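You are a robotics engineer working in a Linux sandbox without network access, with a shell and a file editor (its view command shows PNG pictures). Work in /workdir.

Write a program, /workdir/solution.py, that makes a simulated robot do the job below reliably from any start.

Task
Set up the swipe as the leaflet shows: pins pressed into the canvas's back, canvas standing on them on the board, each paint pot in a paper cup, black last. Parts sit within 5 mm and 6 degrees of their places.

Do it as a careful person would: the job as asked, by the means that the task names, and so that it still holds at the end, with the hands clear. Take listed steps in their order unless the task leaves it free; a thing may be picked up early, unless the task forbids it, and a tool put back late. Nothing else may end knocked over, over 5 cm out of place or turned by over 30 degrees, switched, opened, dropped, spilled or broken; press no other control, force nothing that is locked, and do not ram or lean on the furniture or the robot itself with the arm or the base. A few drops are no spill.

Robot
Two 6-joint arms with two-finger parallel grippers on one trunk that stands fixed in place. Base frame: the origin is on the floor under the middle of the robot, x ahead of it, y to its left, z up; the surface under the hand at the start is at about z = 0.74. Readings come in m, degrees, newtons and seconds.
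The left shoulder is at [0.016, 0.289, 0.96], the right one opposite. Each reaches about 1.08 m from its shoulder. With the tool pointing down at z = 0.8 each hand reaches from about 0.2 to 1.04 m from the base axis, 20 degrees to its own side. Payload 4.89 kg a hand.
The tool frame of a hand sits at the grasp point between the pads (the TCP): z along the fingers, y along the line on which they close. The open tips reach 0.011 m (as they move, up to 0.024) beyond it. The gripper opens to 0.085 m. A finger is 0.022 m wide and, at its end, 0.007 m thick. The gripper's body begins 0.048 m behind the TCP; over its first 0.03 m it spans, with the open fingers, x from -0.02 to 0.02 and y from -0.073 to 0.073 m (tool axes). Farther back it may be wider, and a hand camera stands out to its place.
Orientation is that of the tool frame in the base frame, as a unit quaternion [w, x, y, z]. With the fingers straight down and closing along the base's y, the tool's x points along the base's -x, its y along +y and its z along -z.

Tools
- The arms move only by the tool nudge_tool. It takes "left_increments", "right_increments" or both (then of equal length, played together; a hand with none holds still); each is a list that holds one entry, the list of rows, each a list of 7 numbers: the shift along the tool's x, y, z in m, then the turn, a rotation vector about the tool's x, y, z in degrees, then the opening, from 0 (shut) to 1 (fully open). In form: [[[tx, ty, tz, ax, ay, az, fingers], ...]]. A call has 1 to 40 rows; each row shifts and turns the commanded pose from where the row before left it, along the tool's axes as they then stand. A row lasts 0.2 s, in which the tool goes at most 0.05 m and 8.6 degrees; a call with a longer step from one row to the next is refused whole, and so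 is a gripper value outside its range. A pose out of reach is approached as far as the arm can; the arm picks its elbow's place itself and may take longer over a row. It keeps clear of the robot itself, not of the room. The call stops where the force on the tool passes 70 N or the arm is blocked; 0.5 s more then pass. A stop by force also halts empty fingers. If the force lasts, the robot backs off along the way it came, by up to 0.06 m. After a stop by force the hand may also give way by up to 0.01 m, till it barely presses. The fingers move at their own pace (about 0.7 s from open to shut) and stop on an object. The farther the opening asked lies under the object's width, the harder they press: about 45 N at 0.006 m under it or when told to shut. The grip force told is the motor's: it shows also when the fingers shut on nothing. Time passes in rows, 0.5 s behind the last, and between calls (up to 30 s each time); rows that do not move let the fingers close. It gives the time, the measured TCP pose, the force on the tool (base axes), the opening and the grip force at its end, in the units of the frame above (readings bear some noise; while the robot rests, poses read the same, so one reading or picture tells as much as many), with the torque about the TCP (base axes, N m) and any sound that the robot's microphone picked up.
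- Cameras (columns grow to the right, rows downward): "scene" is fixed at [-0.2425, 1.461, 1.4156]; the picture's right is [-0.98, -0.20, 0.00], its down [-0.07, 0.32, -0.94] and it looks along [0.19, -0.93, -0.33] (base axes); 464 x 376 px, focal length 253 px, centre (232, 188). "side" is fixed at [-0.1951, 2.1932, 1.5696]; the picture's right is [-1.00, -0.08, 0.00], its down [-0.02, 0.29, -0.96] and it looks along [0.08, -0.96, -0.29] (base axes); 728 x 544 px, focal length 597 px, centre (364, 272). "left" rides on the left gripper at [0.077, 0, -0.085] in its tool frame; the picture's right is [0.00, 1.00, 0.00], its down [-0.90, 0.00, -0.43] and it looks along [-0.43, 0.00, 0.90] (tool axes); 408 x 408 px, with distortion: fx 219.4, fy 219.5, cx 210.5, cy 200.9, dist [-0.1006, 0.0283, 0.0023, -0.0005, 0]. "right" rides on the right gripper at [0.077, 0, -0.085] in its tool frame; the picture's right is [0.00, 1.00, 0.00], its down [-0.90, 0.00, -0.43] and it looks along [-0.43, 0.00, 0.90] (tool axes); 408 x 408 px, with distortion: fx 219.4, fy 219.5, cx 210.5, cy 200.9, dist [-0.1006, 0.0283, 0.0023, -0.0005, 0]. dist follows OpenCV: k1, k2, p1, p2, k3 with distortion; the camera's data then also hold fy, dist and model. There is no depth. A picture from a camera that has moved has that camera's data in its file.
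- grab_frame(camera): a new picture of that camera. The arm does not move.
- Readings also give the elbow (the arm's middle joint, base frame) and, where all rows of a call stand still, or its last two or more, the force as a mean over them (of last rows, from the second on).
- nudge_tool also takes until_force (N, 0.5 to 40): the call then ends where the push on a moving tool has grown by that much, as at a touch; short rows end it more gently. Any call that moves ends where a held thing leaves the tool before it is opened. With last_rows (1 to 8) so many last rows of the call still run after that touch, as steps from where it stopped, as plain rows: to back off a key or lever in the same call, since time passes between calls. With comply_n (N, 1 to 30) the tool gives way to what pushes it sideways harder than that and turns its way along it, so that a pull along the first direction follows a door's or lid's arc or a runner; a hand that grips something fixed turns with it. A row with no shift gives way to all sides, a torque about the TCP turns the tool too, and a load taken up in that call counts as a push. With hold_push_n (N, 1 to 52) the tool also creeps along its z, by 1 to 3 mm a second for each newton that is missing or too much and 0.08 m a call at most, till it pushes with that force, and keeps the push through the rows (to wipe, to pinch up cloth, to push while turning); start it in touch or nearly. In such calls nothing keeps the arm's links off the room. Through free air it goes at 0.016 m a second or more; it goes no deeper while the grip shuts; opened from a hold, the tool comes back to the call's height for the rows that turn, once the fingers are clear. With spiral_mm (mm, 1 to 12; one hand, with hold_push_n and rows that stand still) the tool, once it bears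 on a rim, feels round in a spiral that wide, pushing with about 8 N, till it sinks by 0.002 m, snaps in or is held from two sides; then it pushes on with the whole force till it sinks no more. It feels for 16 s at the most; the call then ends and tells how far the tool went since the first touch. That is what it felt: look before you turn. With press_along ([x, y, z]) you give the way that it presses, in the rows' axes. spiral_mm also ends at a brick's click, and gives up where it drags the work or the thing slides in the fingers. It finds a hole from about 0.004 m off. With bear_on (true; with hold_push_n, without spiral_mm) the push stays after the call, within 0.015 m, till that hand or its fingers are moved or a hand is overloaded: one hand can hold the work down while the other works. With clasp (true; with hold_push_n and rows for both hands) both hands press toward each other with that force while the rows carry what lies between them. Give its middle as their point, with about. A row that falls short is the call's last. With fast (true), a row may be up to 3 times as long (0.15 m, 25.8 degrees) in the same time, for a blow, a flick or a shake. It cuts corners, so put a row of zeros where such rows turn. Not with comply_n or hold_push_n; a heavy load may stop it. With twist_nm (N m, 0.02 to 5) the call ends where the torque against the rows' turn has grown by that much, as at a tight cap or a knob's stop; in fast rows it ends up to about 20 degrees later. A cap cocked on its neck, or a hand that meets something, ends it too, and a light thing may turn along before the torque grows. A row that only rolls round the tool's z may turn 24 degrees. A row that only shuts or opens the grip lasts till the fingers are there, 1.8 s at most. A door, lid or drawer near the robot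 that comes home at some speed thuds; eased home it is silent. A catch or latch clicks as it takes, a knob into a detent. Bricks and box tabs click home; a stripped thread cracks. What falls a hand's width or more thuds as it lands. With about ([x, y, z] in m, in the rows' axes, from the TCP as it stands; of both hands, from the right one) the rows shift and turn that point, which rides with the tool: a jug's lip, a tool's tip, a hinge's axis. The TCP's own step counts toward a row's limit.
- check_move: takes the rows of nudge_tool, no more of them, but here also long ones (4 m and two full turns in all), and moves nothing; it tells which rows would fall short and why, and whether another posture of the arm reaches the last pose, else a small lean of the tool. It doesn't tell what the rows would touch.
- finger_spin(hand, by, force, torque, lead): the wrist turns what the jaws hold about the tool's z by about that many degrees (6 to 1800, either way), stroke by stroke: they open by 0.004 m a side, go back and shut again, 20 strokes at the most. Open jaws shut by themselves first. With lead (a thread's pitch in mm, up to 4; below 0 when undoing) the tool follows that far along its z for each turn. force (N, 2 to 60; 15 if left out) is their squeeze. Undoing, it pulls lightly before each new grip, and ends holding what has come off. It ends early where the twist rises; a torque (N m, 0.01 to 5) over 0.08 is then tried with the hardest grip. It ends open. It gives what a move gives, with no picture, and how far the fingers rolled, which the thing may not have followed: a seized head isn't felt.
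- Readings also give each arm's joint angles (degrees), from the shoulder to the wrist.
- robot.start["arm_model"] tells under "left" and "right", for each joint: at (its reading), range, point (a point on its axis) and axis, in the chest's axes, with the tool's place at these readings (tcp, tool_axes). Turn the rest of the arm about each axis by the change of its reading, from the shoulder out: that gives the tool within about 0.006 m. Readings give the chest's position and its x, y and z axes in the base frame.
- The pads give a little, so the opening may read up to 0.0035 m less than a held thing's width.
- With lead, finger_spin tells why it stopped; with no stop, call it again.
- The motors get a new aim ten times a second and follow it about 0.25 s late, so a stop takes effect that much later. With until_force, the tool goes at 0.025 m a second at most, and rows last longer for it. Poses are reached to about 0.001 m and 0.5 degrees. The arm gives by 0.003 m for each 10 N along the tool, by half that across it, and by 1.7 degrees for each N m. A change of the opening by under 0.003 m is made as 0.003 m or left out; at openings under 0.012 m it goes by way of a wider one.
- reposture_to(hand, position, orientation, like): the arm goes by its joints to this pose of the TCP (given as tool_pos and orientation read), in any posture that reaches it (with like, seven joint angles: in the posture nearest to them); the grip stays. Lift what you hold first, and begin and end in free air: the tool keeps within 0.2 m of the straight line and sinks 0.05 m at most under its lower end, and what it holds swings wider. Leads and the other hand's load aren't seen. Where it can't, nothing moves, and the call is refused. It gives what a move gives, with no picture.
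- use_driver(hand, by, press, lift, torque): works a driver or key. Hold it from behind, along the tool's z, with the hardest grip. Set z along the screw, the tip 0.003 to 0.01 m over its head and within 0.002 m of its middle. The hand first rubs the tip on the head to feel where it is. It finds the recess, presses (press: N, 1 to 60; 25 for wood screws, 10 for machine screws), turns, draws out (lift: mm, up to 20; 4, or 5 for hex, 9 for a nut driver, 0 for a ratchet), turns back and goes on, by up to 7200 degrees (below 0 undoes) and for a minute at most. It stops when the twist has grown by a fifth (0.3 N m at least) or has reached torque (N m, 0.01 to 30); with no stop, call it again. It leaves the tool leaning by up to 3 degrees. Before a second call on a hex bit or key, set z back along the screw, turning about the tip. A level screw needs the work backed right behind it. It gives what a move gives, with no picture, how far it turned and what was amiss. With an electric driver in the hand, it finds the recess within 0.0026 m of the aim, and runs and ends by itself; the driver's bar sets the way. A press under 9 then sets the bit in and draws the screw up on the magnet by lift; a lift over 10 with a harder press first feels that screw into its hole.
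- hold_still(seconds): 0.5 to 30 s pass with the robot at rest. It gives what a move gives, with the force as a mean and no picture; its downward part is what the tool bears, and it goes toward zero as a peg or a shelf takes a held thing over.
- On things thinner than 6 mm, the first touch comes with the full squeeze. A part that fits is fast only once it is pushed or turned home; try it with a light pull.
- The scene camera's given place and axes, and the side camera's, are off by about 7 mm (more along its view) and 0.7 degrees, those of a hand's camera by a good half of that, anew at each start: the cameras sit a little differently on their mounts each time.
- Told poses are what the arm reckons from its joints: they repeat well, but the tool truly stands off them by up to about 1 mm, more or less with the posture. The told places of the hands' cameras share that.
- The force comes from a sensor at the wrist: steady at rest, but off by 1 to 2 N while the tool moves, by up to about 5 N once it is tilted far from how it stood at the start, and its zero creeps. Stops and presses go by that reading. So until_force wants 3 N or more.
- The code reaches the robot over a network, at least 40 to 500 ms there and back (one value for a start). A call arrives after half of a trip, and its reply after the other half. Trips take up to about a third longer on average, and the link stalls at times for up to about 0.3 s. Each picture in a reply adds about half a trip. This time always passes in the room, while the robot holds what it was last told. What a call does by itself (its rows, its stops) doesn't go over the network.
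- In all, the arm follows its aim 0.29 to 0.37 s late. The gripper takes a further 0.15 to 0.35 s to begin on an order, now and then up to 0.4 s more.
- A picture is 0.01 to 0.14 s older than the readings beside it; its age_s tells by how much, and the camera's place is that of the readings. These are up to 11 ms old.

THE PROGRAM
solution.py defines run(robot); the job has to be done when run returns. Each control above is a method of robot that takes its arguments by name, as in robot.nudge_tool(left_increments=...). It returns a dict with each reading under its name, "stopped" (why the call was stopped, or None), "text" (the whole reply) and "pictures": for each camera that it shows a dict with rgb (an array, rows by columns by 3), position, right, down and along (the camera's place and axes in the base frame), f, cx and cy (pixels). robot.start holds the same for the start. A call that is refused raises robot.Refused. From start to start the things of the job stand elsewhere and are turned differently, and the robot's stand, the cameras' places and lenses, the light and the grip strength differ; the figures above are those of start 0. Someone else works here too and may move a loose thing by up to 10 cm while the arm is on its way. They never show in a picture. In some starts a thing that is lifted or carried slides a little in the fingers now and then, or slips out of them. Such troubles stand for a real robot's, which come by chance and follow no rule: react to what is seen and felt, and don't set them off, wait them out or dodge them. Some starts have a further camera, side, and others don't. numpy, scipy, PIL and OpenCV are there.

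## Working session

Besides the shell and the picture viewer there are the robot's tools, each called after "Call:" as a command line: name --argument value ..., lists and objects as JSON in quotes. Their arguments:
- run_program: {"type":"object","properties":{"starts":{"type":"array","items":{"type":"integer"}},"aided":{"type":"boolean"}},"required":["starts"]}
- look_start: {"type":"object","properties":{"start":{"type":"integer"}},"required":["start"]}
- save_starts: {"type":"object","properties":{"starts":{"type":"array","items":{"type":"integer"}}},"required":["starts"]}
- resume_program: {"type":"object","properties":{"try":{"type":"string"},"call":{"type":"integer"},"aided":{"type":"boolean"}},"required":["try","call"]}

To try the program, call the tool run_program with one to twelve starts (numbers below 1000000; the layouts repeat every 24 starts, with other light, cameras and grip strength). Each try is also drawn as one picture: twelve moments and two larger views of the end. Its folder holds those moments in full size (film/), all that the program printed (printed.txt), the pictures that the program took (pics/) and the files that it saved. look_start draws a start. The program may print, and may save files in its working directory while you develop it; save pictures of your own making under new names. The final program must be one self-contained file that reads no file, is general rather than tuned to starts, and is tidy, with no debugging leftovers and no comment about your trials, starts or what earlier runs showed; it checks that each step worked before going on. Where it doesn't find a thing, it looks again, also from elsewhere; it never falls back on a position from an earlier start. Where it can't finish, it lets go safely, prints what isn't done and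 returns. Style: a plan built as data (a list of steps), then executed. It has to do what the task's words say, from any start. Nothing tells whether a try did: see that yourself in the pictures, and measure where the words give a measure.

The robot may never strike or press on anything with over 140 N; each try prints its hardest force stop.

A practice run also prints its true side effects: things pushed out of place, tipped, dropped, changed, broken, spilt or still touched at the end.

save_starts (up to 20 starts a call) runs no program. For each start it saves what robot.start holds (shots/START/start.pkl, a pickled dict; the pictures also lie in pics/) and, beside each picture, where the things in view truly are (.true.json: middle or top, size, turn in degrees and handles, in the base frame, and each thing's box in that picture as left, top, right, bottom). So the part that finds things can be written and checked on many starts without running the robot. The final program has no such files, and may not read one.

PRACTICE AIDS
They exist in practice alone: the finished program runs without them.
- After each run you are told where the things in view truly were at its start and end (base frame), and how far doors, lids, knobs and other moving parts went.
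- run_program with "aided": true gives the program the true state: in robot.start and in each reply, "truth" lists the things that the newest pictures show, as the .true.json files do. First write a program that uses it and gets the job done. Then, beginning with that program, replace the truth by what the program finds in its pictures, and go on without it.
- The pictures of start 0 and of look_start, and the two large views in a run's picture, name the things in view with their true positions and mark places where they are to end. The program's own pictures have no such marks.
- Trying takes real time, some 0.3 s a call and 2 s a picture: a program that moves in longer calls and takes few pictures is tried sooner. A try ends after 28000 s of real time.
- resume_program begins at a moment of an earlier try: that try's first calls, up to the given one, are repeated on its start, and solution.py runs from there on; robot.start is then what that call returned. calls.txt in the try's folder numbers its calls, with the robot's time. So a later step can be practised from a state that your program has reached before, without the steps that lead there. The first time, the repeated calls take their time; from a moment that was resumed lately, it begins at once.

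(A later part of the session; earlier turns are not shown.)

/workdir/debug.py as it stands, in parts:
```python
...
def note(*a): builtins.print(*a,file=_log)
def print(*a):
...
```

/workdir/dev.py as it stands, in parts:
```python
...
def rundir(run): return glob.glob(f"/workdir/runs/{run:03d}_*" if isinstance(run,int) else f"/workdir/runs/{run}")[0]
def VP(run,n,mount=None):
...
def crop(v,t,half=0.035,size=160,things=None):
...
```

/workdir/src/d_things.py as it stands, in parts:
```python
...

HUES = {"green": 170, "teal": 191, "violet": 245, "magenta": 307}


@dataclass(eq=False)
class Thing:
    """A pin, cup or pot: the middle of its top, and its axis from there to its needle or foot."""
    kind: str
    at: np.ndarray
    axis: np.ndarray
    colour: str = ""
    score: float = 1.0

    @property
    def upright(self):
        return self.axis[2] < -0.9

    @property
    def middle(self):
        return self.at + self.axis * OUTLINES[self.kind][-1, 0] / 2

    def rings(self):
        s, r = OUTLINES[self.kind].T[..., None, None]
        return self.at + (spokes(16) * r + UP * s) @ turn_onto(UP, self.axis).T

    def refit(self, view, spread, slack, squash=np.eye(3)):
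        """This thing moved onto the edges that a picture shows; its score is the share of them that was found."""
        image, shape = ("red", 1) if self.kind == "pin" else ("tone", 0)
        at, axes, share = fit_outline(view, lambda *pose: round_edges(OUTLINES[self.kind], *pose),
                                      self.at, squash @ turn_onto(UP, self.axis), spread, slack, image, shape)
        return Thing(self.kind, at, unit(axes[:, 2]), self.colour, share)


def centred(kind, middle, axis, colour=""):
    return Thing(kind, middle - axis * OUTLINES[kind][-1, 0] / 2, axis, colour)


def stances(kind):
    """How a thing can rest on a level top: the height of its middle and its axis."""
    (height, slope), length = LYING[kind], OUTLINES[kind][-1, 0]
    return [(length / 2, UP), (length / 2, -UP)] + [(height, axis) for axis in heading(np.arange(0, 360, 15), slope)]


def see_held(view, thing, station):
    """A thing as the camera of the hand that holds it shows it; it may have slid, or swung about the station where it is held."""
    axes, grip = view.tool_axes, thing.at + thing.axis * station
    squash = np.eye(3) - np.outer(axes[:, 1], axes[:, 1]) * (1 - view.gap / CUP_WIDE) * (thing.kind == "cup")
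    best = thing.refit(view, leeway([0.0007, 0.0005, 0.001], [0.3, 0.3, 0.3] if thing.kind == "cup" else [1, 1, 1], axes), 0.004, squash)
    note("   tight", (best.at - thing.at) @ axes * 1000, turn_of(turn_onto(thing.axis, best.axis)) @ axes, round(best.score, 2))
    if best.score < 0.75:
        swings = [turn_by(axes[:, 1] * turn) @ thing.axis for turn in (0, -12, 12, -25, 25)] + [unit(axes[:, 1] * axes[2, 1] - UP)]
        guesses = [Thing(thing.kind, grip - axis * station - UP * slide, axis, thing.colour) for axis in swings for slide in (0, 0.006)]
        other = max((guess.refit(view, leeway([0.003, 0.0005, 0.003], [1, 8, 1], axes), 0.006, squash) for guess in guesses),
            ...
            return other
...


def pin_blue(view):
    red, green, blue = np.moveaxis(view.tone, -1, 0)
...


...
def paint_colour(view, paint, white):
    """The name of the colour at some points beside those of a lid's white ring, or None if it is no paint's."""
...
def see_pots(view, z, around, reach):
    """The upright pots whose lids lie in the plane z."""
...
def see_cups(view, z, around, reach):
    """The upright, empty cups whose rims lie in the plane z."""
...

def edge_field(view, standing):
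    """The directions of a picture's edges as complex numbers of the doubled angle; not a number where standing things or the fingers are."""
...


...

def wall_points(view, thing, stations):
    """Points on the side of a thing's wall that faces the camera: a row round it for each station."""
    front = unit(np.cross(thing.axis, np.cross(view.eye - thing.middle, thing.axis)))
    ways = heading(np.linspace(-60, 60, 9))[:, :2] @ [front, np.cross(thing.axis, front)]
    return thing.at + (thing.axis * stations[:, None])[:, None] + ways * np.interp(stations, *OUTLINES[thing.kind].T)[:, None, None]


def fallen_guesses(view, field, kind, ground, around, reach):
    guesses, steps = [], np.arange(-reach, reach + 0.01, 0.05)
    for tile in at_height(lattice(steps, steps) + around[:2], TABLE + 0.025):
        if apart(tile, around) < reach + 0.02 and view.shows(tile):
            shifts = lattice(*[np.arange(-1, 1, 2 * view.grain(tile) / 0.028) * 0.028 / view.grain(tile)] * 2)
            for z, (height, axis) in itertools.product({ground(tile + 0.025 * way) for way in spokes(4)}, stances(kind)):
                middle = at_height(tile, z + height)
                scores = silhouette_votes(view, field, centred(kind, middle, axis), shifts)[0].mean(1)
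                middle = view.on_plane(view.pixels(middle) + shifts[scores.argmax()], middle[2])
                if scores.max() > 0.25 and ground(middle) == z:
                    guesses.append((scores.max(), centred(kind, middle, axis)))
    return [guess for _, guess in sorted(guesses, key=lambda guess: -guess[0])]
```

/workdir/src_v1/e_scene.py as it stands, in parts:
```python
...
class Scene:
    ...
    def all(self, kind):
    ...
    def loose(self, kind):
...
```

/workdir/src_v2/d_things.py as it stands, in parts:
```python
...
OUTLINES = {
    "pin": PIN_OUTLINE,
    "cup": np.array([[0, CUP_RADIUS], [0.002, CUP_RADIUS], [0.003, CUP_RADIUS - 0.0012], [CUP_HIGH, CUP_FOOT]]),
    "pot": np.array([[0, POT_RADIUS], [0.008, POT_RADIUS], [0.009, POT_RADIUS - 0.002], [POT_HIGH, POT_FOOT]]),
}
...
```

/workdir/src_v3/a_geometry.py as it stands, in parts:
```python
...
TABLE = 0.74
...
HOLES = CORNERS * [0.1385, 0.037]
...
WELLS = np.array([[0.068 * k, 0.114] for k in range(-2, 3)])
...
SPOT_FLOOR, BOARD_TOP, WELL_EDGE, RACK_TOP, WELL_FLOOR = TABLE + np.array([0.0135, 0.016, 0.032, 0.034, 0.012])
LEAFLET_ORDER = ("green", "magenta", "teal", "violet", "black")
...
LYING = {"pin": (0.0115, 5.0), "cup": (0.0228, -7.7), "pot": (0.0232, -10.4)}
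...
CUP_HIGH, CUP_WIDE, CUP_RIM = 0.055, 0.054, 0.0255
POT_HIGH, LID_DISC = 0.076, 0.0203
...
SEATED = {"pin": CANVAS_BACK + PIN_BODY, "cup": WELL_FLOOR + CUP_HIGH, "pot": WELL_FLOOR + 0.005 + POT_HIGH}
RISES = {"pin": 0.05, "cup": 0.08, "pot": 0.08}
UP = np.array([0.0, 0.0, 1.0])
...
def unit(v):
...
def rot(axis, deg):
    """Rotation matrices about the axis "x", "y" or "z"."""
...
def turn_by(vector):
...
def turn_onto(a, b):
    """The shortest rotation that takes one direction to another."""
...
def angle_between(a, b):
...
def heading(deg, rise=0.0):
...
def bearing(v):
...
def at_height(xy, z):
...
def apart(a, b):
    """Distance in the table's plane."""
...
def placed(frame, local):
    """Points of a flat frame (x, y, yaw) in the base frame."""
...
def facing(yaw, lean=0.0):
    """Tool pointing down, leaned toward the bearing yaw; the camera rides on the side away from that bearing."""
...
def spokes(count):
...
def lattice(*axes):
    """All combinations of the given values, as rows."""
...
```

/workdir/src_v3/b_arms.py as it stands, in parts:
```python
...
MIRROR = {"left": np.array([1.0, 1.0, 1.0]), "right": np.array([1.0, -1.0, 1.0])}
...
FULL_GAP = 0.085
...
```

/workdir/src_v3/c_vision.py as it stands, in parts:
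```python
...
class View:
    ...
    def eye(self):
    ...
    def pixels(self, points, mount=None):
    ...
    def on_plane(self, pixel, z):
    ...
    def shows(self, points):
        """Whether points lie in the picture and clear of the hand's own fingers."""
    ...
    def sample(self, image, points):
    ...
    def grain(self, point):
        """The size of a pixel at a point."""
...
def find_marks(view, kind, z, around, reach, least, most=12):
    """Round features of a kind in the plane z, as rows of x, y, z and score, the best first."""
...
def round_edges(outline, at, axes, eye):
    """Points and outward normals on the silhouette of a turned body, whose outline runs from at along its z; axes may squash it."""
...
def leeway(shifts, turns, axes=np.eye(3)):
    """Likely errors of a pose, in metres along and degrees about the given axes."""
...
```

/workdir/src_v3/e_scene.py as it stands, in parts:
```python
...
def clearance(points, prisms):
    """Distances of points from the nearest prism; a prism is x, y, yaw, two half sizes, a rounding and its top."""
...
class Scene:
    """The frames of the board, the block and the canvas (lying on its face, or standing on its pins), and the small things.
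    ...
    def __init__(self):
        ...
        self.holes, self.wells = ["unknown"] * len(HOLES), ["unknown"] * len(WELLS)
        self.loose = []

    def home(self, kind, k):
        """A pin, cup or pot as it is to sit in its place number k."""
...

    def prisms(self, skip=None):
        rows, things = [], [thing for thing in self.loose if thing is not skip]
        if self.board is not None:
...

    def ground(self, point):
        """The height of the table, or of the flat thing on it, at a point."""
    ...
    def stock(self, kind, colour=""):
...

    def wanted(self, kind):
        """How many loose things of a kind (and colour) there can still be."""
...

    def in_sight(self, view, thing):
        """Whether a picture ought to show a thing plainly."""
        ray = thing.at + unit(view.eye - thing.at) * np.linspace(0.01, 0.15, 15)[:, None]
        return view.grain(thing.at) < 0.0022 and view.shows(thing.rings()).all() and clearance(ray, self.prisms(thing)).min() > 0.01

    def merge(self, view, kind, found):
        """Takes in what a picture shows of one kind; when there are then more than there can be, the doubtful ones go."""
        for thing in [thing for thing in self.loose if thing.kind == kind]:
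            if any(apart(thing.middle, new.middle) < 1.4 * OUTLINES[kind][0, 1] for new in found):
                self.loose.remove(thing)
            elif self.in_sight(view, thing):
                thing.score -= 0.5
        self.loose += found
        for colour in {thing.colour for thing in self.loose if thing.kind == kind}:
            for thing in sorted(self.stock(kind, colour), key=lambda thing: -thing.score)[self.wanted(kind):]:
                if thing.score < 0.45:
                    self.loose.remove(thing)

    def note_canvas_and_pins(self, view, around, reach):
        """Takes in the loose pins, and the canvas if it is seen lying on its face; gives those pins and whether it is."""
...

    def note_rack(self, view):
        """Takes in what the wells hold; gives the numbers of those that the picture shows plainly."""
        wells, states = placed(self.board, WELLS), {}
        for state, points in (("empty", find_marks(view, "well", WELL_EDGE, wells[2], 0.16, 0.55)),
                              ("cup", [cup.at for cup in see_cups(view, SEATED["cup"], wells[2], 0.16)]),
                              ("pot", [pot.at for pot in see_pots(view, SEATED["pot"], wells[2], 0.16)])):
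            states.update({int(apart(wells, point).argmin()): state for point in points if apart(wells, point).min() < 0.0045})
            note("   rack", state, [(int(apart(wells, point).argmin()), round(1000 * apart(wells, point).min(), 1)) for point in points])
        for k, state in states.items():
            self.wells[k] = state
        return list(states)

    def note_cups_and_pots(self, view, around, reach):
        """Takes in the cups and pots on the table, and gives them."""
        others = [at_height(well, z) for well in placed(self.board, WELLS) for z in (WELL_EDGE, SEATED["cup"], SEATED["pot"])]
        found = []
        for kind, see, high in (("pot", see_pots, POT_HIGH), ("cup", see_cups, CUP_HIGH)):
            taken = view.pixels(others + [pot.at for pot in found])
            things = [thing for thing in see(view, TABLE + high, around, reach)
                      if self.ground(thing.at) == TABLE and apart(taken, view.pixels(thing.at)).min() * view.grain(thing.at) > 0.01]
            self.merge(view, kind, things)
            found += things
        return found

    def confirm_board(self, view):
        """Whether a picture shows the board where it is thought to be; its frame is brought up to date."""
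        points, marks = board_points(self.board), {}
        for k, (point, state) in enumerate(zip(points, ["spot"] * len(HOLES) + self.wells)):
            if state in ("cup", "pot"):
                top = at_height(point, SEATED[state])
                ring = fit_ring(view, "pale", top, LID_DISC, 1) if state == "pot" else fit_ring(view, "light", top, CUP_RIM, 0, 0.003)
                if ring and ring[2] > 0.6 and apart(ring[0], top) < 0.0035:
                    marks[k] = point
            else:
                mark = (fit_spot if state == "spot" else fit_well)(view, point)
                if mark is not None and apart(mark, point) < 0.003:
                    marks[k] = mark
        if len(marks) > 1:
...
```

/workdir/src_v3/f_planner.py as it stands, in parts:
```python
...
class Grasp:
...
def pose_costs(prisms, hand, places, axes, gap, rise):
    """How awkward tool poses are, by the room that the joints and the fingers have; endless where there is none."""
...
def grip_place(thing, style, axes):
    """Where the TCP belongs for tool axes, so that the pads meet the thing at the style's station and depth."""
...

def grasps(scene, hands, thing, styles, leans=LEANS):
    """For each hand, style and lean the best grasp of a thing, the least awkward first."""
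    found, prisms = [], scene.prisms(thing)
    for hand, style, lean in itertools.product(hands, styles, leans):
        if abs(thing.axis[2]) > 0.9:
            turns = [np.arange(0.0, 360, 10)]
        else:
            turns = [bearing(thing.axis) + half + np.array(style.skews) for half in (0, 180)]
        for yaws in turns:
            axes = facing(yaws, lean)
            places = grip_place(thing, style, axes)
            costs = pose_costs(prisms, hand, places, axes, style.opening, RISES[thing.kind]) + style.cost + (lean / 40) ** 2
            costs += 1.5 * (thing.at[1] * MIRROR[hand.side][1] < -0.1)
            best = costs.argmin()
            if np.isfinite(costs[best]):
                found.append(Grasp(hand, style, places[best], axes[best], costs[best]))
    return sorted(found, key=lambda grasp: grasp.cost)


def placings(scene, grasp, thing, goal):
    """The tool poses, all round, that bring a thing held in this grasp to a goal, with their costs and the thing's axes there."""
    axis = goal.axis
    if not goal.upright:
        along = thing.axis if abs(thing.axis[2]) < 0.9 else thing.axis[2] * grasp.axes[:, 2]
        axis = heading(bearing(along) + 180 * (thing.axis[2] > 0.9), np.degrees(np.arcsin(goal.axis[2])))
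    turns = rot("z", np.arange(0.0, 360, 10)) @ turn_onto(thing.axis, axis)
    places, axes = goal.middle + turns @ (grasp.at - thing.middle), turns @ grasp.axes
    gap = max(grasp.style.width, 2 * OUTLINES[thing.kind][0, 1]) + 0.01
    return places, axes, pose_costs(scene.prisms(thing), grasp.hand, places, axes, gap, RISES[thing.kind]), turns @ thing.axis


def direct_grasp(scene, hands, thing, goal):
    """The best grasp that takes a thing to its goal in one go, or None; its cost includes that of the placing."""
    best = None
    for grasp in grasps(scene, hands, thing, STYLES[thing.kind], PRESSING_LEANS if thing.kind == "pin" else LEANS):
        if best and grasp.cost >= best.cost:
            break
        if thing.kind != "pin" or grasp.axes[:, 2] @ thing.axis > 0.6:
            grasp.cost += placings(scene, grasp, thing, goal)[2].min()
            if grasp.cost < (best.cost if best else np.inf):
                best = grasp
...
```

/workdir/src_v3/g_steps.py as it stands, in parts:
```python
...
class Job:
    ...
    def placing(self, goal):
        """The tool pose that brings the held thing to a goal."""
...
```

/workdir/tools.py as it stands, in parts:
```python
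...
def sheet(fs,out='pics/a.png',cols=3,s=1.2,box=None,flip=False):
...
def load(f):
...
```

```bash
cd /workdir && python3 - <<'E'
s=open('src/d_things.py').read()
i=s.index('def edge_field')
s=s[:i]+'''def wall_points(view, thing, stations):
    """Points on the side of a thing's wall that faces the camera: a row round it for each station."""
    front = unit(np.cross(thing.axis, np.cross(view.eye - thing.middle, thing.axis)))
    ways = heading(np.linspace(-60, 60, 7))[:, :2] @ [front, np.cross(thing.axis, front)]
    return thing.at + (thing.axis * stations[:, None])[:, None] + ways * np.interp(stations, *OUTLINES[thing.kind].T)[:, None, None]


class Cues:
    """What tells a fallen cup or pot in a picture: the run of its edges, and where it shows white or paint beside the table's colour."""

    def __init__(self, view, standing):
        tone = cv2.GaussianBlur(view.tone, (0, 0), 1.0)
        slope = np.gradient(tone, axis=1) + 1j * np.gradient(tone, axis=0)
        edges = gaussian_filter((slope ** 2).sum(-1) / ((np.abs(slope) ** 2).sum(-1) + 0.02 ** 2), 1.0)
        shade = np.exp(tone - np.median(tone[view.light > np.percentile(view.light, 45)], 0))
        hue, strength, value = np.moveaxis(cv2.cvtColor(shade, cv2.COLOR_RGB2HSV), -1, 0)
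        white, paint = (value > 0.45) & (strength < 0.22), (value < 0.3) | (strength > 0.3) & (abs(hue - 240) < 90)
        covered = np.zeros(edges.shape, np.uint8)
        for thing in standing:
            cv2.fillConvexPoly(covered, cv2.convexHull(np.round(view.pixels(thing.rings())).reshape(-1, 2).astype(np.int32)), 1)
        covered = cv2.dilate(covered, np.ones((3, 3))) > 0
        self.view, self.edges = view, np.where(covered, 0, edges)
        self.white, self.paint = (np.where(covered, 0.6, mask) for mask in (white, paint))

    def read(self, layer, points, shifts):
        columns, rows = np.moveaxis(np.round(self.view.pixels(points).reshape(-1, 2) + shifts[:, None]).astype(int), -1, 0)
        return layer[np.clip(rows, 0, layer.shape[0] - 1), np.clip(columns, 0, layer.shape[1] - 1)]

    def match(self, thing, shifts=np.zeros((1, 2))):
        """How well a thing fits the picture, for some shifts in pixels."""
        view, length = self.view, OUTLINES[thing.kind][-1, 0]
        points, normals = round_edges(OUTLINES[thing.kind], thing.at, turn_onto(UP, thing.axis), view.eye)
        along = (view.pixels(points + 0.001 * np.cross(normals, unit(points - view.eye))) - view.pixels(points)) @ [1, 1j]
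        edges = np.maximum(-(self.read(self.edges, points, shifts) * np.conj(along) / along).real.mean(1), 0)
        top, wall = np.split(wall_points(view, thing, np.array([0.07, 0.25, 0.45, 0.65, 0.9]) * length), [1])
        body = self.paint if thing.kind == "pot" else self.white
        return edges * self.read(body, wall, shifts).mean(1) * np.minimum(0.3 + self.read(self.white, top, shifts).mean(1), 1)


def see_fallen(view, kind, ground, standing, around, reach):
    """The cups or pots that lie on their side, on the table or on a flat thing."""
    cues, guesses, steps = Cues(view, standing), [], np.arange(-reach, reach + 0.01, 0.05)
    for tile in at_height(lattice(steps, steps) + around[:2], TABLE + 0.025):
        shifts = lattice(*[np.arange(-1, 1, 2 * view.grain(tile) / 0.028) * 0.028 / view.grain(tile)] * 2)
        if apart(tile, around) < reach + 0.02 and view.shows(tile) and (kind == "cup" or cues.read(cues.paint, tile, shifts).mean() > 0.1):
            for z, (height, axis) in itertools.product({ground(tile + 0.025 * way) for way in spokes(4)}, stances(kind)[2:]):
                middle = at_height(tile, z + height)
                scores = cues.match(centred(kind, middle, axis), shifts)
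                middle = view.on_plane(view.pixels(middle) + shifts[scores.argmax()], middle[2])
                if scores.max() > 0.17 and ground(middle) == z:
                    guesses.append(centred(kind, middle, axis))
                    guesses[-1].score = scores.max()
    fits, things = [], []
    for guess in sorted(guesses, key=lambda guess: -guess.score):
        if len(fits) < 30 and sum(apart(guess.middle, fit.middle) < 0.025 for fit in fits) < 5:
            fit = guess.refit(view, leeway([0.003, 0.003, 0.001], [2, 2, 8]), 0.005)
            wall = wall_points(view, fit, np.linspace(0.25, 0.85, 8) * OUTLINES[kind][-1, 0])
            fit.score = 0.4 * fit.score + 0.8 * cues.match(fit)[0]
            if kind == "pot":
                fit.colour = paint_colour(view, wall, wall_points(view, fit, np.array([0.004]))[0])
            else:
                tones = view.sample("light", wall)
                fit.score *= np.clip(1.3 - 6 * np.median(np.abs(tones - np.median(tones, 0)).mean(0)), 0, 1)
            fits.append(fit)
    for thing in sorted(fits, key=lambda fit: -fit.score):
        if (thing.score > FALLEN and thing.colour is not None and view.shows(thing.rings()).mean() > 0.9
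                and all(apart(thing.middle, other.middle) > 0.035 for other in things)):
            things.append(thing)
    return things
FALLEN=0.3
'''
open('src/d_things.py','w').write(s)
E
cat > feat.py <<'E'
from dev import *
import sys
def ground_for(run):
    fs=sorted(glob.glob(rundir(run)+'/s*.pkl')); st=pickle.load(open(fs[-1],'rb'))
    sc=Scene(); sc.board=st['scene']['board']; sc.wells=['empty']*5; return sc
if __name__=='__main__':
    part=int(sys.argv[1]); jobs=[]
    F=pickle.load(open('/tmp/fallen.pkl','rb'))
    jobs=[(r,n) for r,n,_ in F if r[-2:]!='16' or n%6==0]+[('017_start8',n) for n in range(21,26)]
    for r in ('019_start11','019_start12','019_start15','019_start19'):
        ns=[n for n in range(9,60) if glob.glob(rundir(r)+f'/v{n:03d}.pkl') and VP(r,n).gap>0.08]; jobs+=[(r,n) for n in ns[::4]]
    rows=[]
    for r,n in jobs[part::2]:
        v=VP(r,n)
        if v.gap<0.08: continue
        sc=ground_for(r); around=v.on_plane([210,170],TABLE); t0=time.time()
        up=[t for t in see_pots(v,TABLE+POT_HIGH,around,0.3)+see_cups(v,TABLE+CUP_HIGH,around,0.3) if sc.ground(t.at)==TABLE]+see_cups(v,SEATED['cup'],around,0.3)+see_pots(v,SEATED['pot'],around,0.3)
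        for kind in ('cup','pot'):
            for f in see_fallen(v,kind,sc.ground,up,around,0.2):
                rows.append(dict(run=r,n=n,middle=f.middle,**vars(f)))
        rows.append(dict(run=r,n=n,kind='view',around=around,time=time.time()-t0))
    pickle.dump(rows,open(f'/tmp/feat{part}.pkl','wb'))
E
cat > ana.py <<'E'
from dev import *
rows=pickle.load(open('/tmp/feat0.pkl','rb'))+pickle.load(open('/tmp/feat1.pkl','rb'))
views=[r for r in rows if r['kind']=='view']; print(len(views),np.mean([r['time'] for r in views]))
by={}
for r in rows:
    if r['kind']!='view': by.setdefault((r['run'],r['n']),[]).append(r)
pos={'cup':[],'pot':[]}; neg={'cup':[],'pot':[]}; miss=[]
for V in views:
    v=VP(V['run'],V['n']); rs=by.get((V['run'],V['n']),[]); used=set()
    for t in v.truth or []:
        kind='cup' if 'cup' in t['name'] else 'pot' if 'pot' in t['name'] else None
        if kind and t.get('tilt',0)>30:
            c=np.array(t['centre']); m=[r for r in rs if r['kind']==kind and apart(r['middle'],c)<0.025 and r['colour'] in t['name']]; used|={id(r) for r in m}
            if apart(c,V['around'])<0.19 and v.shows(c+0.04*spokes(8)).all():
                if m: m[0]['err']=apart(m[0]['middle'],c)*1000; m[0]['dz']=(m[0]['middle'][2]-c[2])*1000; m[0]['c']=c; pos[kind].append(m[0])
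                else: miss.append((V['run'],V['n'],t['name'],c))
    for r in rs:
        if id(r) not in used: neg[r['kind']].append(r)
T=lambda r: Thing(r['kind'],r['at'],r['axis'])
ims=[]
for k in pos:
    print(k,len(pos[k]),len(neg[k]))
    for f in ('score','err','dz'): print(f'  {f:6s}',np.round(np.percentile([r[f] for r in pos[k]],[0,5,25,50,75,95,100]),3))
    top=sorted(neg[k],key=lambda r:-r['score']); print('  neg',np.round([r['score'] for r in top[:20]],2))
    for r in top[:8]+sorted(pos[k],key=lambda r:-r['err'])[:8]:
        im=crop(VP(r['run'],r['n']),T(r),0.06,190); cv2.putText(im,f"{r['run'][-2:]}/{r['n']} {r['score']:.2f} {r['colour']}",(3,14),0,0.45,(0,0,255),1); ims.append(im)
print(len(miss),Counter((m[0][-2:],m[2],tuple(np.round(m[3][:2],2))) for m in miss))
sheet(ims,cols=8,s=1)
E
(timeout 570 python3 feat.py 0 & timeout 570 python3 feat.py 1; wait) 2>&1 | tail -5
```

```text
(no output)
```

```bash
cd /workdir && python3 ana.py | sed 's/np.float64//g'
```

```text
123 8.52400396122196
cup 61 879
  score  [0.534 0.616 0.751 0.803 0.967 1.043 1.081]
  err    [ 0.146  0.379  0.749  1.263  2.404  7.101 10.887]
  dz     [-9.436 -9.284 -1.442 -0.874 -0.313  0.16   0.253]
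  neg [0.72 0.71 0.7  0.69 0.69 0.69 0.68 0.68 0.68 0.67 0.67 0.67 0.67 0.67 0.67 0.67 0.66 0.66 0.66 0.66]
pot 124 86
  score  [0.417 0.483 0.588 0.703 0.785 0.869 0.918]
  err    [ 0.14   0.455  1.02   1.66   2.487  6.119 12.91 ]
  dz     [-2.199 -0.724 -0.323 -0.065  0.195  0.598  1.35 ]
  neg [0.48 0.46 0.46 0.46 0.46 0.45 0.44 0.44 0.43 0.43 0.43 0.43 0.43 0.43 0.43 0.42 0.42 0.42 0.41 0.41]
5 Counter({('17', 'black paint pot', ((0.83), (-0.28))): 3, ('18', 'magenta paint pot', ((1.02), (-0.11))): 1, ('18', 'small paper cup', ((0.76), (-0.33))): 1})
```

View /workdir/pics/a.png

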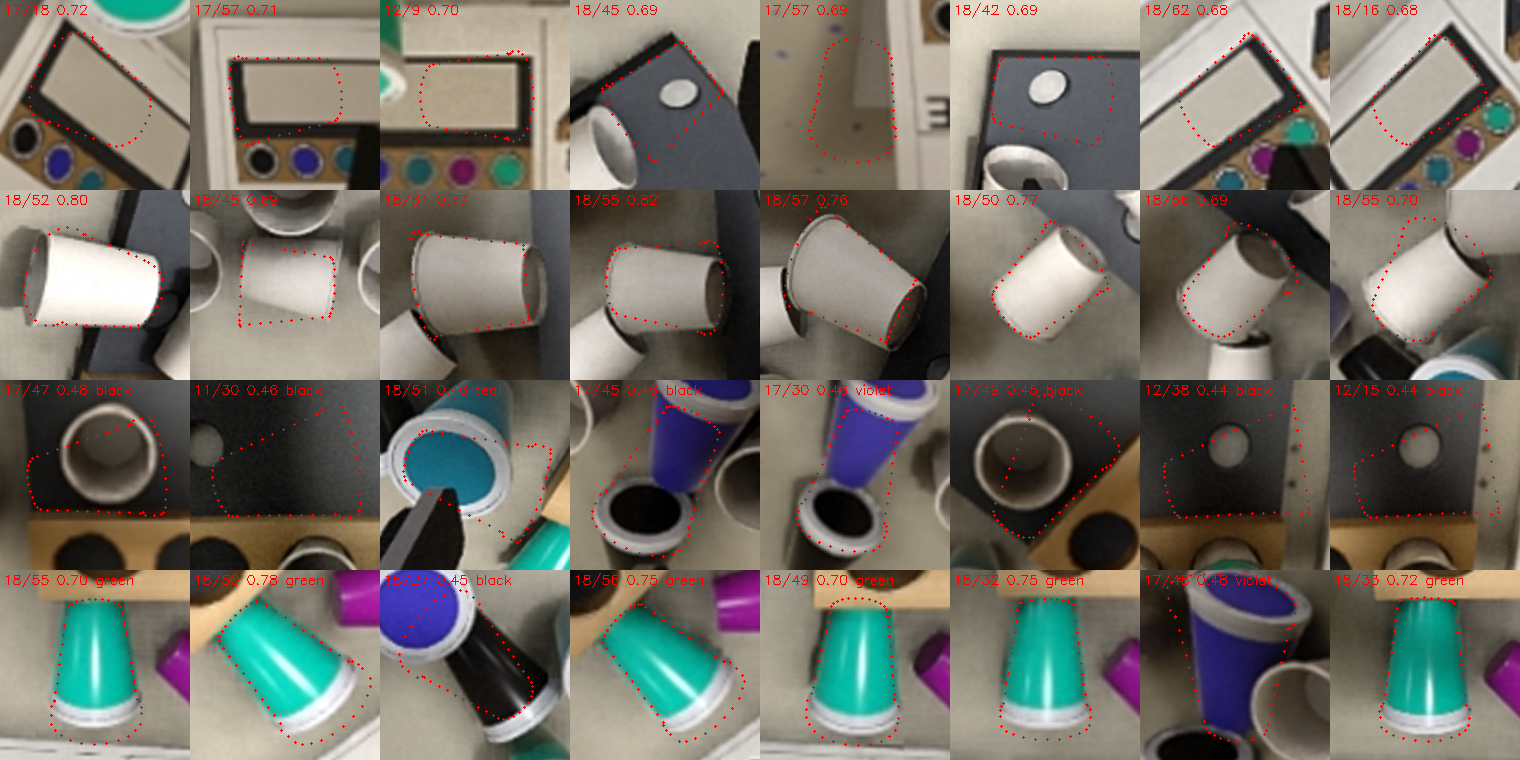

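```bash
cd /workdir && python3 - <<'E'
s=open('src/d_things.py').read()
a=s.index('        edges = np.maximum(-(self.read'); b=s.index('        top, wall = np.split')
s=s[:a]+'''        votes = -(self.read(self.edges, points, shifts) * np.conj(along) / along).real
        sides = np.angle(along / ((view.pixels(thing.middle) - view.pixels(thing.at)) @ [1, 1j]), deg=True)
        sides = np.round((sides + 180 * (np.cross(normals, thing.axis) @ (points - view.eye).mean(0) > 9)) / 90) % 4
        worst = np.min([votes[:, sides == side].mean(1) for side in np.unique(sides)], 0)
        edges = np.maximum(0.7 * votes.mean(1) + 0.3 * worst, 0)
'''.replace("(sides + 180 * (np.cross(normals, thing.axis) @ (points - view.eye).mean(0) > 9))","sides")+s[b:]
a=s.index('    fits, things = [], []\n    for guess in sorted(guesses, key=lambda guess: -guess.score)')
s=s[:a]+'''    fits, things = [], []
    for guess in sorted(guesses, key=lambda guess: -guess.score):
        if len(fits) < 40 and sum(apart(guess.middle, fit.middle) < 0.025 for fit in fits) < 8:
            fits += [cues.settle(guess), cues.settle(centred(kind, guess.middle, guess.axis * [-1, -1, 1]))]
    for thing in sorted(fits, key=lambda fit: -fit.score):
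        if thing.score > FALLEN and all(apart(thing.middle, other.middle) > 0.035 for other in things):
            things.append(thing)
    return things
FALLEN=0.3
'''
a=s.index('\n\ndef see_fallen')
s=s[:a]+'''
    def settle(self, guess):
        """A guess fitted to the picture and scored; a pot must show a paint, and a cup a wall that is smooth and round."""
        view, fit = self.view, guess.refit(self.view, leeway([0.003, 0.003, 0.002], [5, 5, 8]), 0.005)
        wall = wall_points(view, fit, np.linspace(0.25, 0.85, 8) * OUTLINES[fit.kind][-1, 0])
        fit.score = (0.4 * fit.score + 0.8 * self.match(fit)[0]) * (view.shows(fit.rings()).mean() > 0.9)
        if fit.kind == "pot":
            fit.colour = paint_colour(view, wall, wall_points(view, fit, np.array([0.004]))[0])
            fit.score *= fit.colour is not None
        else:
            tones = view.sample("light", wall)
            across = np.median(tones, 0)
            rough, bow = np.median(np.abs(tones - across).mean(0)), across[2:5].mean() - across[[0, -1]].mean()
            fit.score *= np.clip(1.4 - 6 * rough, 0, 1) * np.clip(0.6 + 3 * bow, 0, 1)
        return fit
'''+s[a:]
s=s.replace("if scores.max() > 0.17 and","if scores.max() > 0.15 and")
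open('src/d_things.py','w').write(s)
E
(timeout 570 python3 feat.py 0 & timeout 570 python3 feat.py 1; wait) 2>&1 | tail -5; ls -la /tmp/feat?.pkl
```

```text
-rw-r--r-- 1 agent agent 74134 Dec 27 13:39 /tmp/feat0.pkl
-rw-r--r-- 1 agent agent 71216 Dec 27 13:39 /tmp/feat1.pkl
```

```bash
cd /workdir && python3 ana.py | sed 's/np.float64//g'
```

```text
123 8.92172944642664
cup 60 359
  score  [0.456 0.607 0.708 0.792 0.989 1.044 1.076]
  err    [0.193 0.367 0.717 1.226 2.925 7.395 9.089]
  dz     [-10.962  -9.713  -2.498  -0.98   -0.444   0.869   1.883]
  neg [0.59 0.59 0.58 0.57 0.57 0.57 0.56 0.55 0.55 0.55 0.55 0.54 0.53 0.53 0.53 0.53 0.53 0.53 0.52 0.52]
pot 125 25
  score  [0.383 0.41  0.522 0.658 0.765 0.867 0.924]
  err    [ 0.183  0.448  1.144  1.762  2.921  6.595 14.354]
  dz     [-5.717 -3.312 -1.579 -0.904 -0.014  1.368  3.003]
  neg [0.53 0.49 0.47 0.45 0.42 0.42 0.41 0.41 0.4  0.4  0.39 0.39 0.39 0.38 0.38 0.37 0.37 0.37 0.37 0.37]
5 Counter({('17', 'black paint pot', ((0.83), (-0.28))): 3, ('18', 'small paper cup', ((0.76), (-0.33))): 2})
```

View /workdir/pics/a.png

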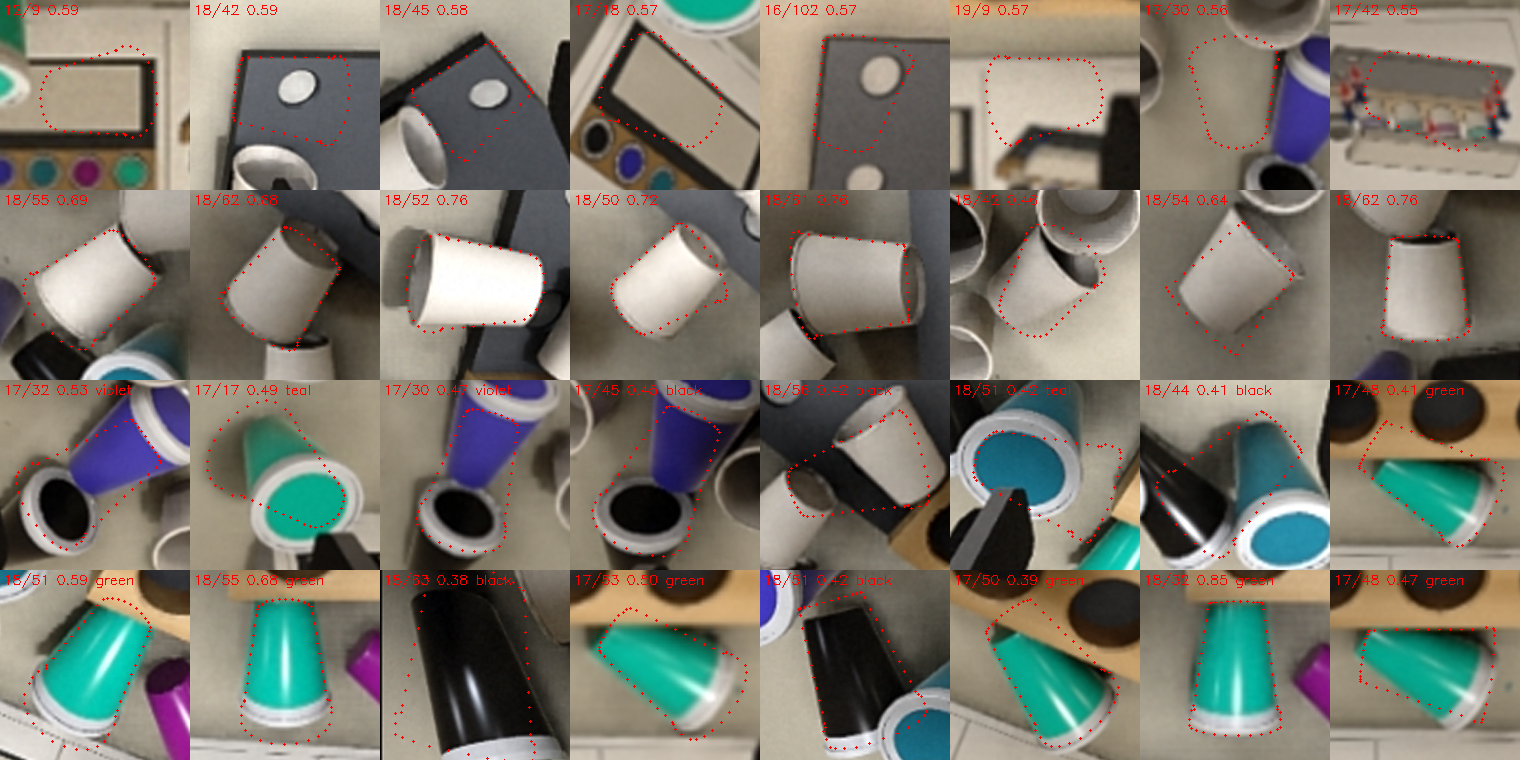

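```bash
cd /workdir && python3 - <<'E'
s=open('src/d_things.py').read()
s=s.replace("FALLEN=0.3\n","").replace("thing.score > FALLEN and","thing.score > FALLEN_SCORE[kind] and")
s=s.replace('''HUES = {"green": 170, "teal": 191, "violet": 245, "magenta": 307}
''','''HUES = {"green": 170, "teal": 191, "violet": 245, "magenta": 307}
FALLEN_SCORE = {"cup": 0.58, "pot": 0.45}
''')
s=s.replace('''        sides = np.angle(along / ((view.pixels(thing.middle) - view.pixels(thing.at)) @ [1, 1j]), deg=True)
        sides = np.round(sides / 90) % 4
''','''        sides = np.round(np.angle(along / ((view.pixels(thing.middle) - view.pixels(thing.at)) @ [1, 1j]), deg=True) / 90) % 4
''')
a=s.index('def see_held'); b=s.index('def pin_blue')
s=s[:a]+'''def see_held(view, thing, station=None):
    """A thing as the camera of the hand that holds it shows it; given the station where it is held, it may have slid or swung about that."""
    axes, soft = view.tool_axes, thing.kind == "cup"
    squash = np.eye(3) - np.outer(axes[:, 1], axes[:, 1]) * (1 - view.gap / CUP_WIDE) * soft
    if station is None:
        return thing.refit(view, leeway([0.0007, 0.0005, 0.001], [0.3 if soft else 1] * 3, axes), 0.004, squash)
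    swings = [turn_by(axes[:, 1] * turn) @ thing.axis for turn in (0, -12, 12, -25, 25)] + [unit(axes[:, 1] * axes[2, 1] - UP)]
    guesses = [Thing(thing.kind, thing.at + (thing.axis - axis) * station - UP * slide, axis, thing.colour) for axis in swings for slide in (0, 0.006)]
    return max((guess.refit(view, leeway([0.003, 0.0005, 0.003], [1, 8, 1], axes), 0.006, squash) for guess in guesses), key=lambda fit: fit.score)


'''+s[b:]
s=s.replace('''def see_fallen(view, kind, ground, standing, around, reach):
    """The cups or pots that lie on their side, on the table or on a flat thing."""
    cues, guesses, steps = Cues(view, standing), [], np.arange(-reach, reach + 0.01, 0.05)
''','''def see_fallen(cues, kind, ground, around, reach):
    """The cups or pots that lie on their side, on the table or on a flat thing."""
    view, guesses, steps = cues.view, [], np.arange(-reach, reach + 0.01, 0.05)
''')
s=s.replace('''    @property
    def middle(self):''','''    @property
    def lying(self):
        return abs(self.axis[2]) <= 0.9

    @property
    def middle(self):''')
open('src/d_things.py','w').write(s)

s=open('src/e_scene.py').read()
s=s.replace('''        self.loose = []

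    def home''','''        self.loose, self.misses = [], []

    def without(self, thing):
        other = copy.copy(self)
        other.loose = [loose for loose in self.loose if loose is not thing]
        return other

    def home''')
a=s.index('    def wanted(self'); b=s.index('    def in_sight')
s=s[:a]+'''    def wanted(self, kind, colour=""):
        """How many loose things of a kind and colour there can still be."""
        if kind == "pin":
            return len(HOLES) - self.holes.count("pin")
        return sum(state in ("empty", "unknown") if kind == "cup" else state != "pot" and colour == own
                   for state, own in zip(self.wells, LEAFLET_ORDER))

    def missing(self, kind):
        """Whether a loose thing of a kind is yet to be found."""
        return any(len(self.stock(kind, colour)) < self.wanted(kind, colour) for colour in (LEAFLET_ORDER if kind == "pot" else [""]))

'''+s[b:]
a=s.index('    def merge(self'); b=s.index('    def note_canvas_and_pins')
s=s[:a]+'''    def merge(self, view, kind, found):
        """Takes in what a picture shows of one kind; things go that it should have shown, or that are doubtful and too many."""
        for thing in [thing for thing in self.loose if thing.kind == kind]:
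            thing.score -= 0.4 * self.in_sight(view, thing)
            if thing.score < 0 or any(apart(thing.middle, new.middle) < 1.4 * OUTLINES[kind][0, 1] for new in found):
                self.loose.remove(thing)
        self.loose += found
        for colour in {thing.colour for thing in self.loose if thing.kind == kind}:
            for thing in sorted(self.stock(kind, colour), key=lambda thing: -thing.score)[self.wanted(kind, colour):]:
                if thing.score < (0.7 if thing.lying and kind != "pin" else 0.45):
                    self.loose.remove(thing)

'''+s[b:]
a=s.index('    def note_rack'); b=s.index('    def confirm_board')
s=s[:a]+'''    def note_rack(self, view):
        """Takes in what the wells hold; gives the numbers of those that the picture shows plainly."""
        wells, states = placed(self.board, WELLS), {}
        empty = [Thing("empty", mark[:3], -UP) for mark in find_marks(view, "well", WELL_EDGE, wells[2], 0.16, 0.55)]
        for thing in empty + see_cups(view, SEATED["cup"], wells[2], 0.16) + see_pots(view, SEATED["pot"], wells[2], 0.16):
            k = int(apart(wells, thing.at).argmin())
            if apart(wells[k], thing.at) < 0.0045:
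                stray = self.wells[k] == "cup" and thing.colour not in ("", LEAFLET_ORDER[k])
                states[k] = "cup" if stray else thing.kind
                if stray:
                    self.loose = [other for other in self.loose if other.colour != thing.colour] + [thing]
        note("   rack", states)
        for k, state in states.items():
            self.wells[k] = state
        return list(states)

    def note_cups_and_pots(self, view, around, reach, fallen=()):
        """Takes in the loose cups and pots, and gives them; the kinds named as fallen are looked for on their sides and on flat things too."""
        racked = [self.home(state, k) for k, state in enumerate(self.wells) if state in SEATED]
        others = [at_height(well, z) for well in placed(self.board, WELLS) for z in (WELL_EDGE, SEATED["cup"], SEATED["pot"])]
        found = []
        for kind, see in (("pot", see_pots), ("cup", see_cups)):
            for z in (TABLE, BOARD_TOP, CANVAS_FACE) if kind in fallen else (TABLE,):
                taken = view.pixels(others + [thing.at for thing in found])
                found += [thing for thing in see(view, z + OUTLINES[kind][-1, 0], around, reach)
                          if self.ground(thing.at) == z and apart(taken, view.pixels(thing.at)).min() * view.grain(thing.at) > 0.01]
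        cues = Cues(view, found + racked)
        for kind in ("pot", "cup"):
            if kind in fallen:
                found += see_fallen(cues, kind, self.ground, around, min(reach, 0.25))
            else:
                fits = [cues.settle(thing) for thing in self.loose if thing.kind == kind and thing.lying]
                found += [fit for fit in fits if fit.score > FALLEN_SCORE[kind]]
            self.merge(view, kind, [thing for thing in found if thing.kind == kind])
        return found

'''+s[b:]
s=s.replace("prisms(self, skip=None)","prisms(self)").replace("rows, things = [], [thing for thing in self.loose if thing is not skip]","rows, things = [], list(self.loose)").replace("self.prisms(thing)","self.without(thing).prisms()")
open('src/e_scene.py','w').write(s)

s=open('src/f_planner.py').read()
a=s.index('@dataclass\nclass Style'); b=s.index('@dataclass\nclass Grasp')
s=s[:a]+'''@dataclass
class Style:
    """A way to hold a thing: where along its axis, how deep the tips go, the gaps (open, asked, expected), its cost,
    the yaws off square and the greatest lean."""
    station: float
    depth: float
    opening: float
    closing: float
    width: float
    cost: float = 0.0
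    skews: tuple = (0,)
    lean: float = 55.0


# Ways to hold a thing by its top, by its kind and by whether it lies on its side.
STYLES = {
    ("pin", True): [Style(0.003, 0.0088, 0.038, 0.012, 0.0195), Style(0.003, 0.0088, 0.027, 0.012, 0.0195, 1.0)],
    ("pin", False): [Style(0.003, 0.0088, 0.038, 0.012, 0.0195)],
    ("cup", True): [Style(0.002, 0.018, 0.07, 0.048, 0.048), Style(0.002, 0.009, 0.062, 0.048, 0.048, 1.5)],
    ("cup", False): [Style(0.001, 0.019, 0.07, 0.048, 0.048), Style(0.001, 0.019, 0.062, 0.048, 0.048, 1.0)],
    ("pot", True): [Style(0.004, 0.018, 0.076, 0.05, 0.057), Style(0.004, 0.011, 0.066, 0.05, 0.057, 1.5)],
    ("pot", False): [Style(0.004, 0.013, 0.074, 0.05, 0.057), Style(0.004, 0.013, 0.066, 0.05, 0.057, 1.0)],
}
# Ways to take a lying thing that is out of reach or hemmed in, good only for laying it down elsewhere.
RESCUES = {
    "pin": [Style(0.015, 0.008, 0.036, 0.01, 0.02, 1.5, (-20, 0, 20)),
            Style(0.017, 0.008, 0.05, 0.01, 0.03, 2.5, (-55, -40, 40, 55)),
            Style(0.022, 0.008, 0.055, 0.024, 0.044, 2.5, (70, 80, 90, 100, 110))],
    "cup": [Style(0.005, 0.016, 0.072, 0.048, 0.048, 2.0, (-15, 15)),
            Style(0.003, -0.008, 0.062, 0.046, 0.046, 4.0, lean=10)],
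    "pot": [Style(0.045, 0.012, 0.06, 0.03, 0.045, 2.0, (-25, 0, 25)),
            Style(0.038, 0.008, FULL_GAP, 0.068, 0.076, 3.5, (90,)),
            Style(0.004, -0.006, 0.068, 0.048, 0.055, 4.0, lean=10)],
}
LEANS = np.arange(-55.0, 56, 5)
PRESSING_LEANS = (-55.0, -50.0)


'''+s[b:]
a=s.index('def grasps(')
s=s[:a]+'''def grasps(scene, hands, thing, styles, leans=LEANS):
    """For each hand, style and lean the best grasp of a thing, the least awkward first; those like one that has missed it cost more."""
    found, prisms = [], scene.without(thing).prisms()
    for hand, style, lean in itertools.product(hands, styles, leans):
        if abs(lean) > style.lean:
            continue
        turns = [bearing(thing.axis) + half + np.array(style.skews) for half in (0, 180)] if thing.lying else [np.arange(0.0, 360, 10)]
        for yaws in turns:
            axes = facing(yaws, lean)
            places = grip_place(thing, style, axes)
            costs = pose_costs(prisms, hand, places, axes, style.opening, RISES[thing.kind]) + style.cost + (lean / 40) ** 2
            costs += 1.5 * (thing.at[1] * MIRROR[hand.side][1] < -0.1)
            for miss in scene.misses:
                costs += (1 + 2 * (miss.style is style)) * (apart(places, miss.at) < 0.03) * (np.abs(axes[..., 1] @ miss.axes[:, 1]) > 0.9)
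            best = costs.argmin()
            if np.isfinite(costs[best]):
                found.append(Grasp(hand, style, places[best], axes[best], costs[best]))
    return sorted(found, key=lambda grasp: grasp.cost)


def placings(scene, grasp, thing, goal):
    """The tool poses, all round, that bring a thing held in this grasp to a goal, with their costs and the thing's axes there."""
    axis = goal.axis
    if goal.lying:
        along = thing.axis if thing.lying else thing.axis[2] * grasp.axes[:, 2]
        axis = heading(bearing(along) + 180 * (thing.axis[2] > 0.9), np.degrees(np.arcsin(goal.axis[2])))
    turns = rot("z", np.arange(0.0, 360, 10)) @ turn_onto(thing.axis, axis)
    places, axes = goal.middle + turns @ (grasp.at - thing.middle), turns @ grasp.axes
    gap = max(grasp.style.width, 2 * OUTLINES[thing.kind][0, 1]) + 0.01
    costs = pose_costs(scene.without(thing).prisms(), grasp.hand, places, axes, gap, RISES[thing.kind])
    return places, axes, costs + (max(angle_between(axes[0, :, 2], -UP) - 50, 0) / 8) ** 2, turns @ thing.axis


def direct_grasp(scene, hands, thing, goal):
    """The best grasp that takes a thing to its goal in one go, or None; its cost includes that of the placing."""
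    best, pin = None, thing.kind == "pin"
    for grasp in grasps(scene, hands, thing, STYLES[thing.kind, thing.lying], PRESSING_LEANS if pin else LEANS):
        if best and grasp.cost >= best.cost:
            break
        if grasp.axes[:, 2] @ thing.axis > (0.6 if pin else 0.5):
            grasp.cost += placings(scene, grasp, thing, goal)[2].min()
            if grasp.cost < (best.cost if best else np.inf):
                best = grasp
    return best


def free_spots(scene, thing, toward, shunned=None):
    """Free places on the table around the board, the handiest first."""
    spots = at_height(placed(scene.board, lattice(np.arange(-0.48, 0.49, 0.03), np.arange(-0.11, 0.2, 0.03))), TABLE)
    room = clearance(spots, scene.without(thing).prisms())
    if shunned is not None:
        room = np.minimum(room, apart(spots, shunned) - 0.06)
    costs = apart(spots, thing.at) + apart(spots, toward) + 10 * np.maximum(0.09 - room, 0)
    return spots[[k for k in np.argsort(costs) if room[k] > OUTLINES[thing.kind][-1, 0] / 2 + 0.015]][:75:3]


def leavings(scene, grasp, thing, spot):
    """The ways to leave a held thing at a spot on the table, as (cost, the thing there): standing if it can be, else on its side."""
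    (height, slope), length = LYING[thing.kind], OUTLINES[thing.kind][-1, 0]
    if thing.kind != "pin" and grasp.axes[:, 2] @ thing.axis > 0.5:
        standing = Thing(thing.kind, spot + UP * length, -UP, thing.colour)
        cost = placings(scene, grasp, thing, standing)[2].min()
        return [(cost, standing)] if np.isfinite(cost) else []
    _, _, costs, ways = placings(scene, grasp, thing, centred(thing.kind, spot + UP * height, heading(0, slope)))
    return [(costs[k], centred(thing.kind, spot + UP * height, ways[k], thing.colour)) for k in np.flatnonzero(np.isfinite(costs))[::3]]


def way_station(scene, hands, thing, goal, onward=True):
    """Cost, grasp of a thing and the thing left in a free place, or None; from there it goes onward to a goal in one go, or is out of its way."""
    options = grasps(scene, hands, thing, STYLES[thing.kind, thing.lying] + RESCUES[thing.kind] * int(thing.lying))
    spots = free_spots(scene, thing, goal.at) if onward else free_spots(scene, thing, thing.at, goal.at)
    plans = []
    for grasp, spot in itertools.product(options[:8], spots):
        for cost, left in leavings(scene, grasp, thing, spot):
            cost += getattr(direct_grasp(scene.without(thing), hands, left, goal), "cost", np.inf) if onward else 0
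            if np.isfinite(cost):
                plans.append((grasp.cost + cost, grasp, left))
        if len(plans) >= 3:
            break
    return min(plans, key=lambda plan: plan[0], default=None)
'''
open('src/f_planner.py','w').write(s)
E
```

```text
(no output)
```

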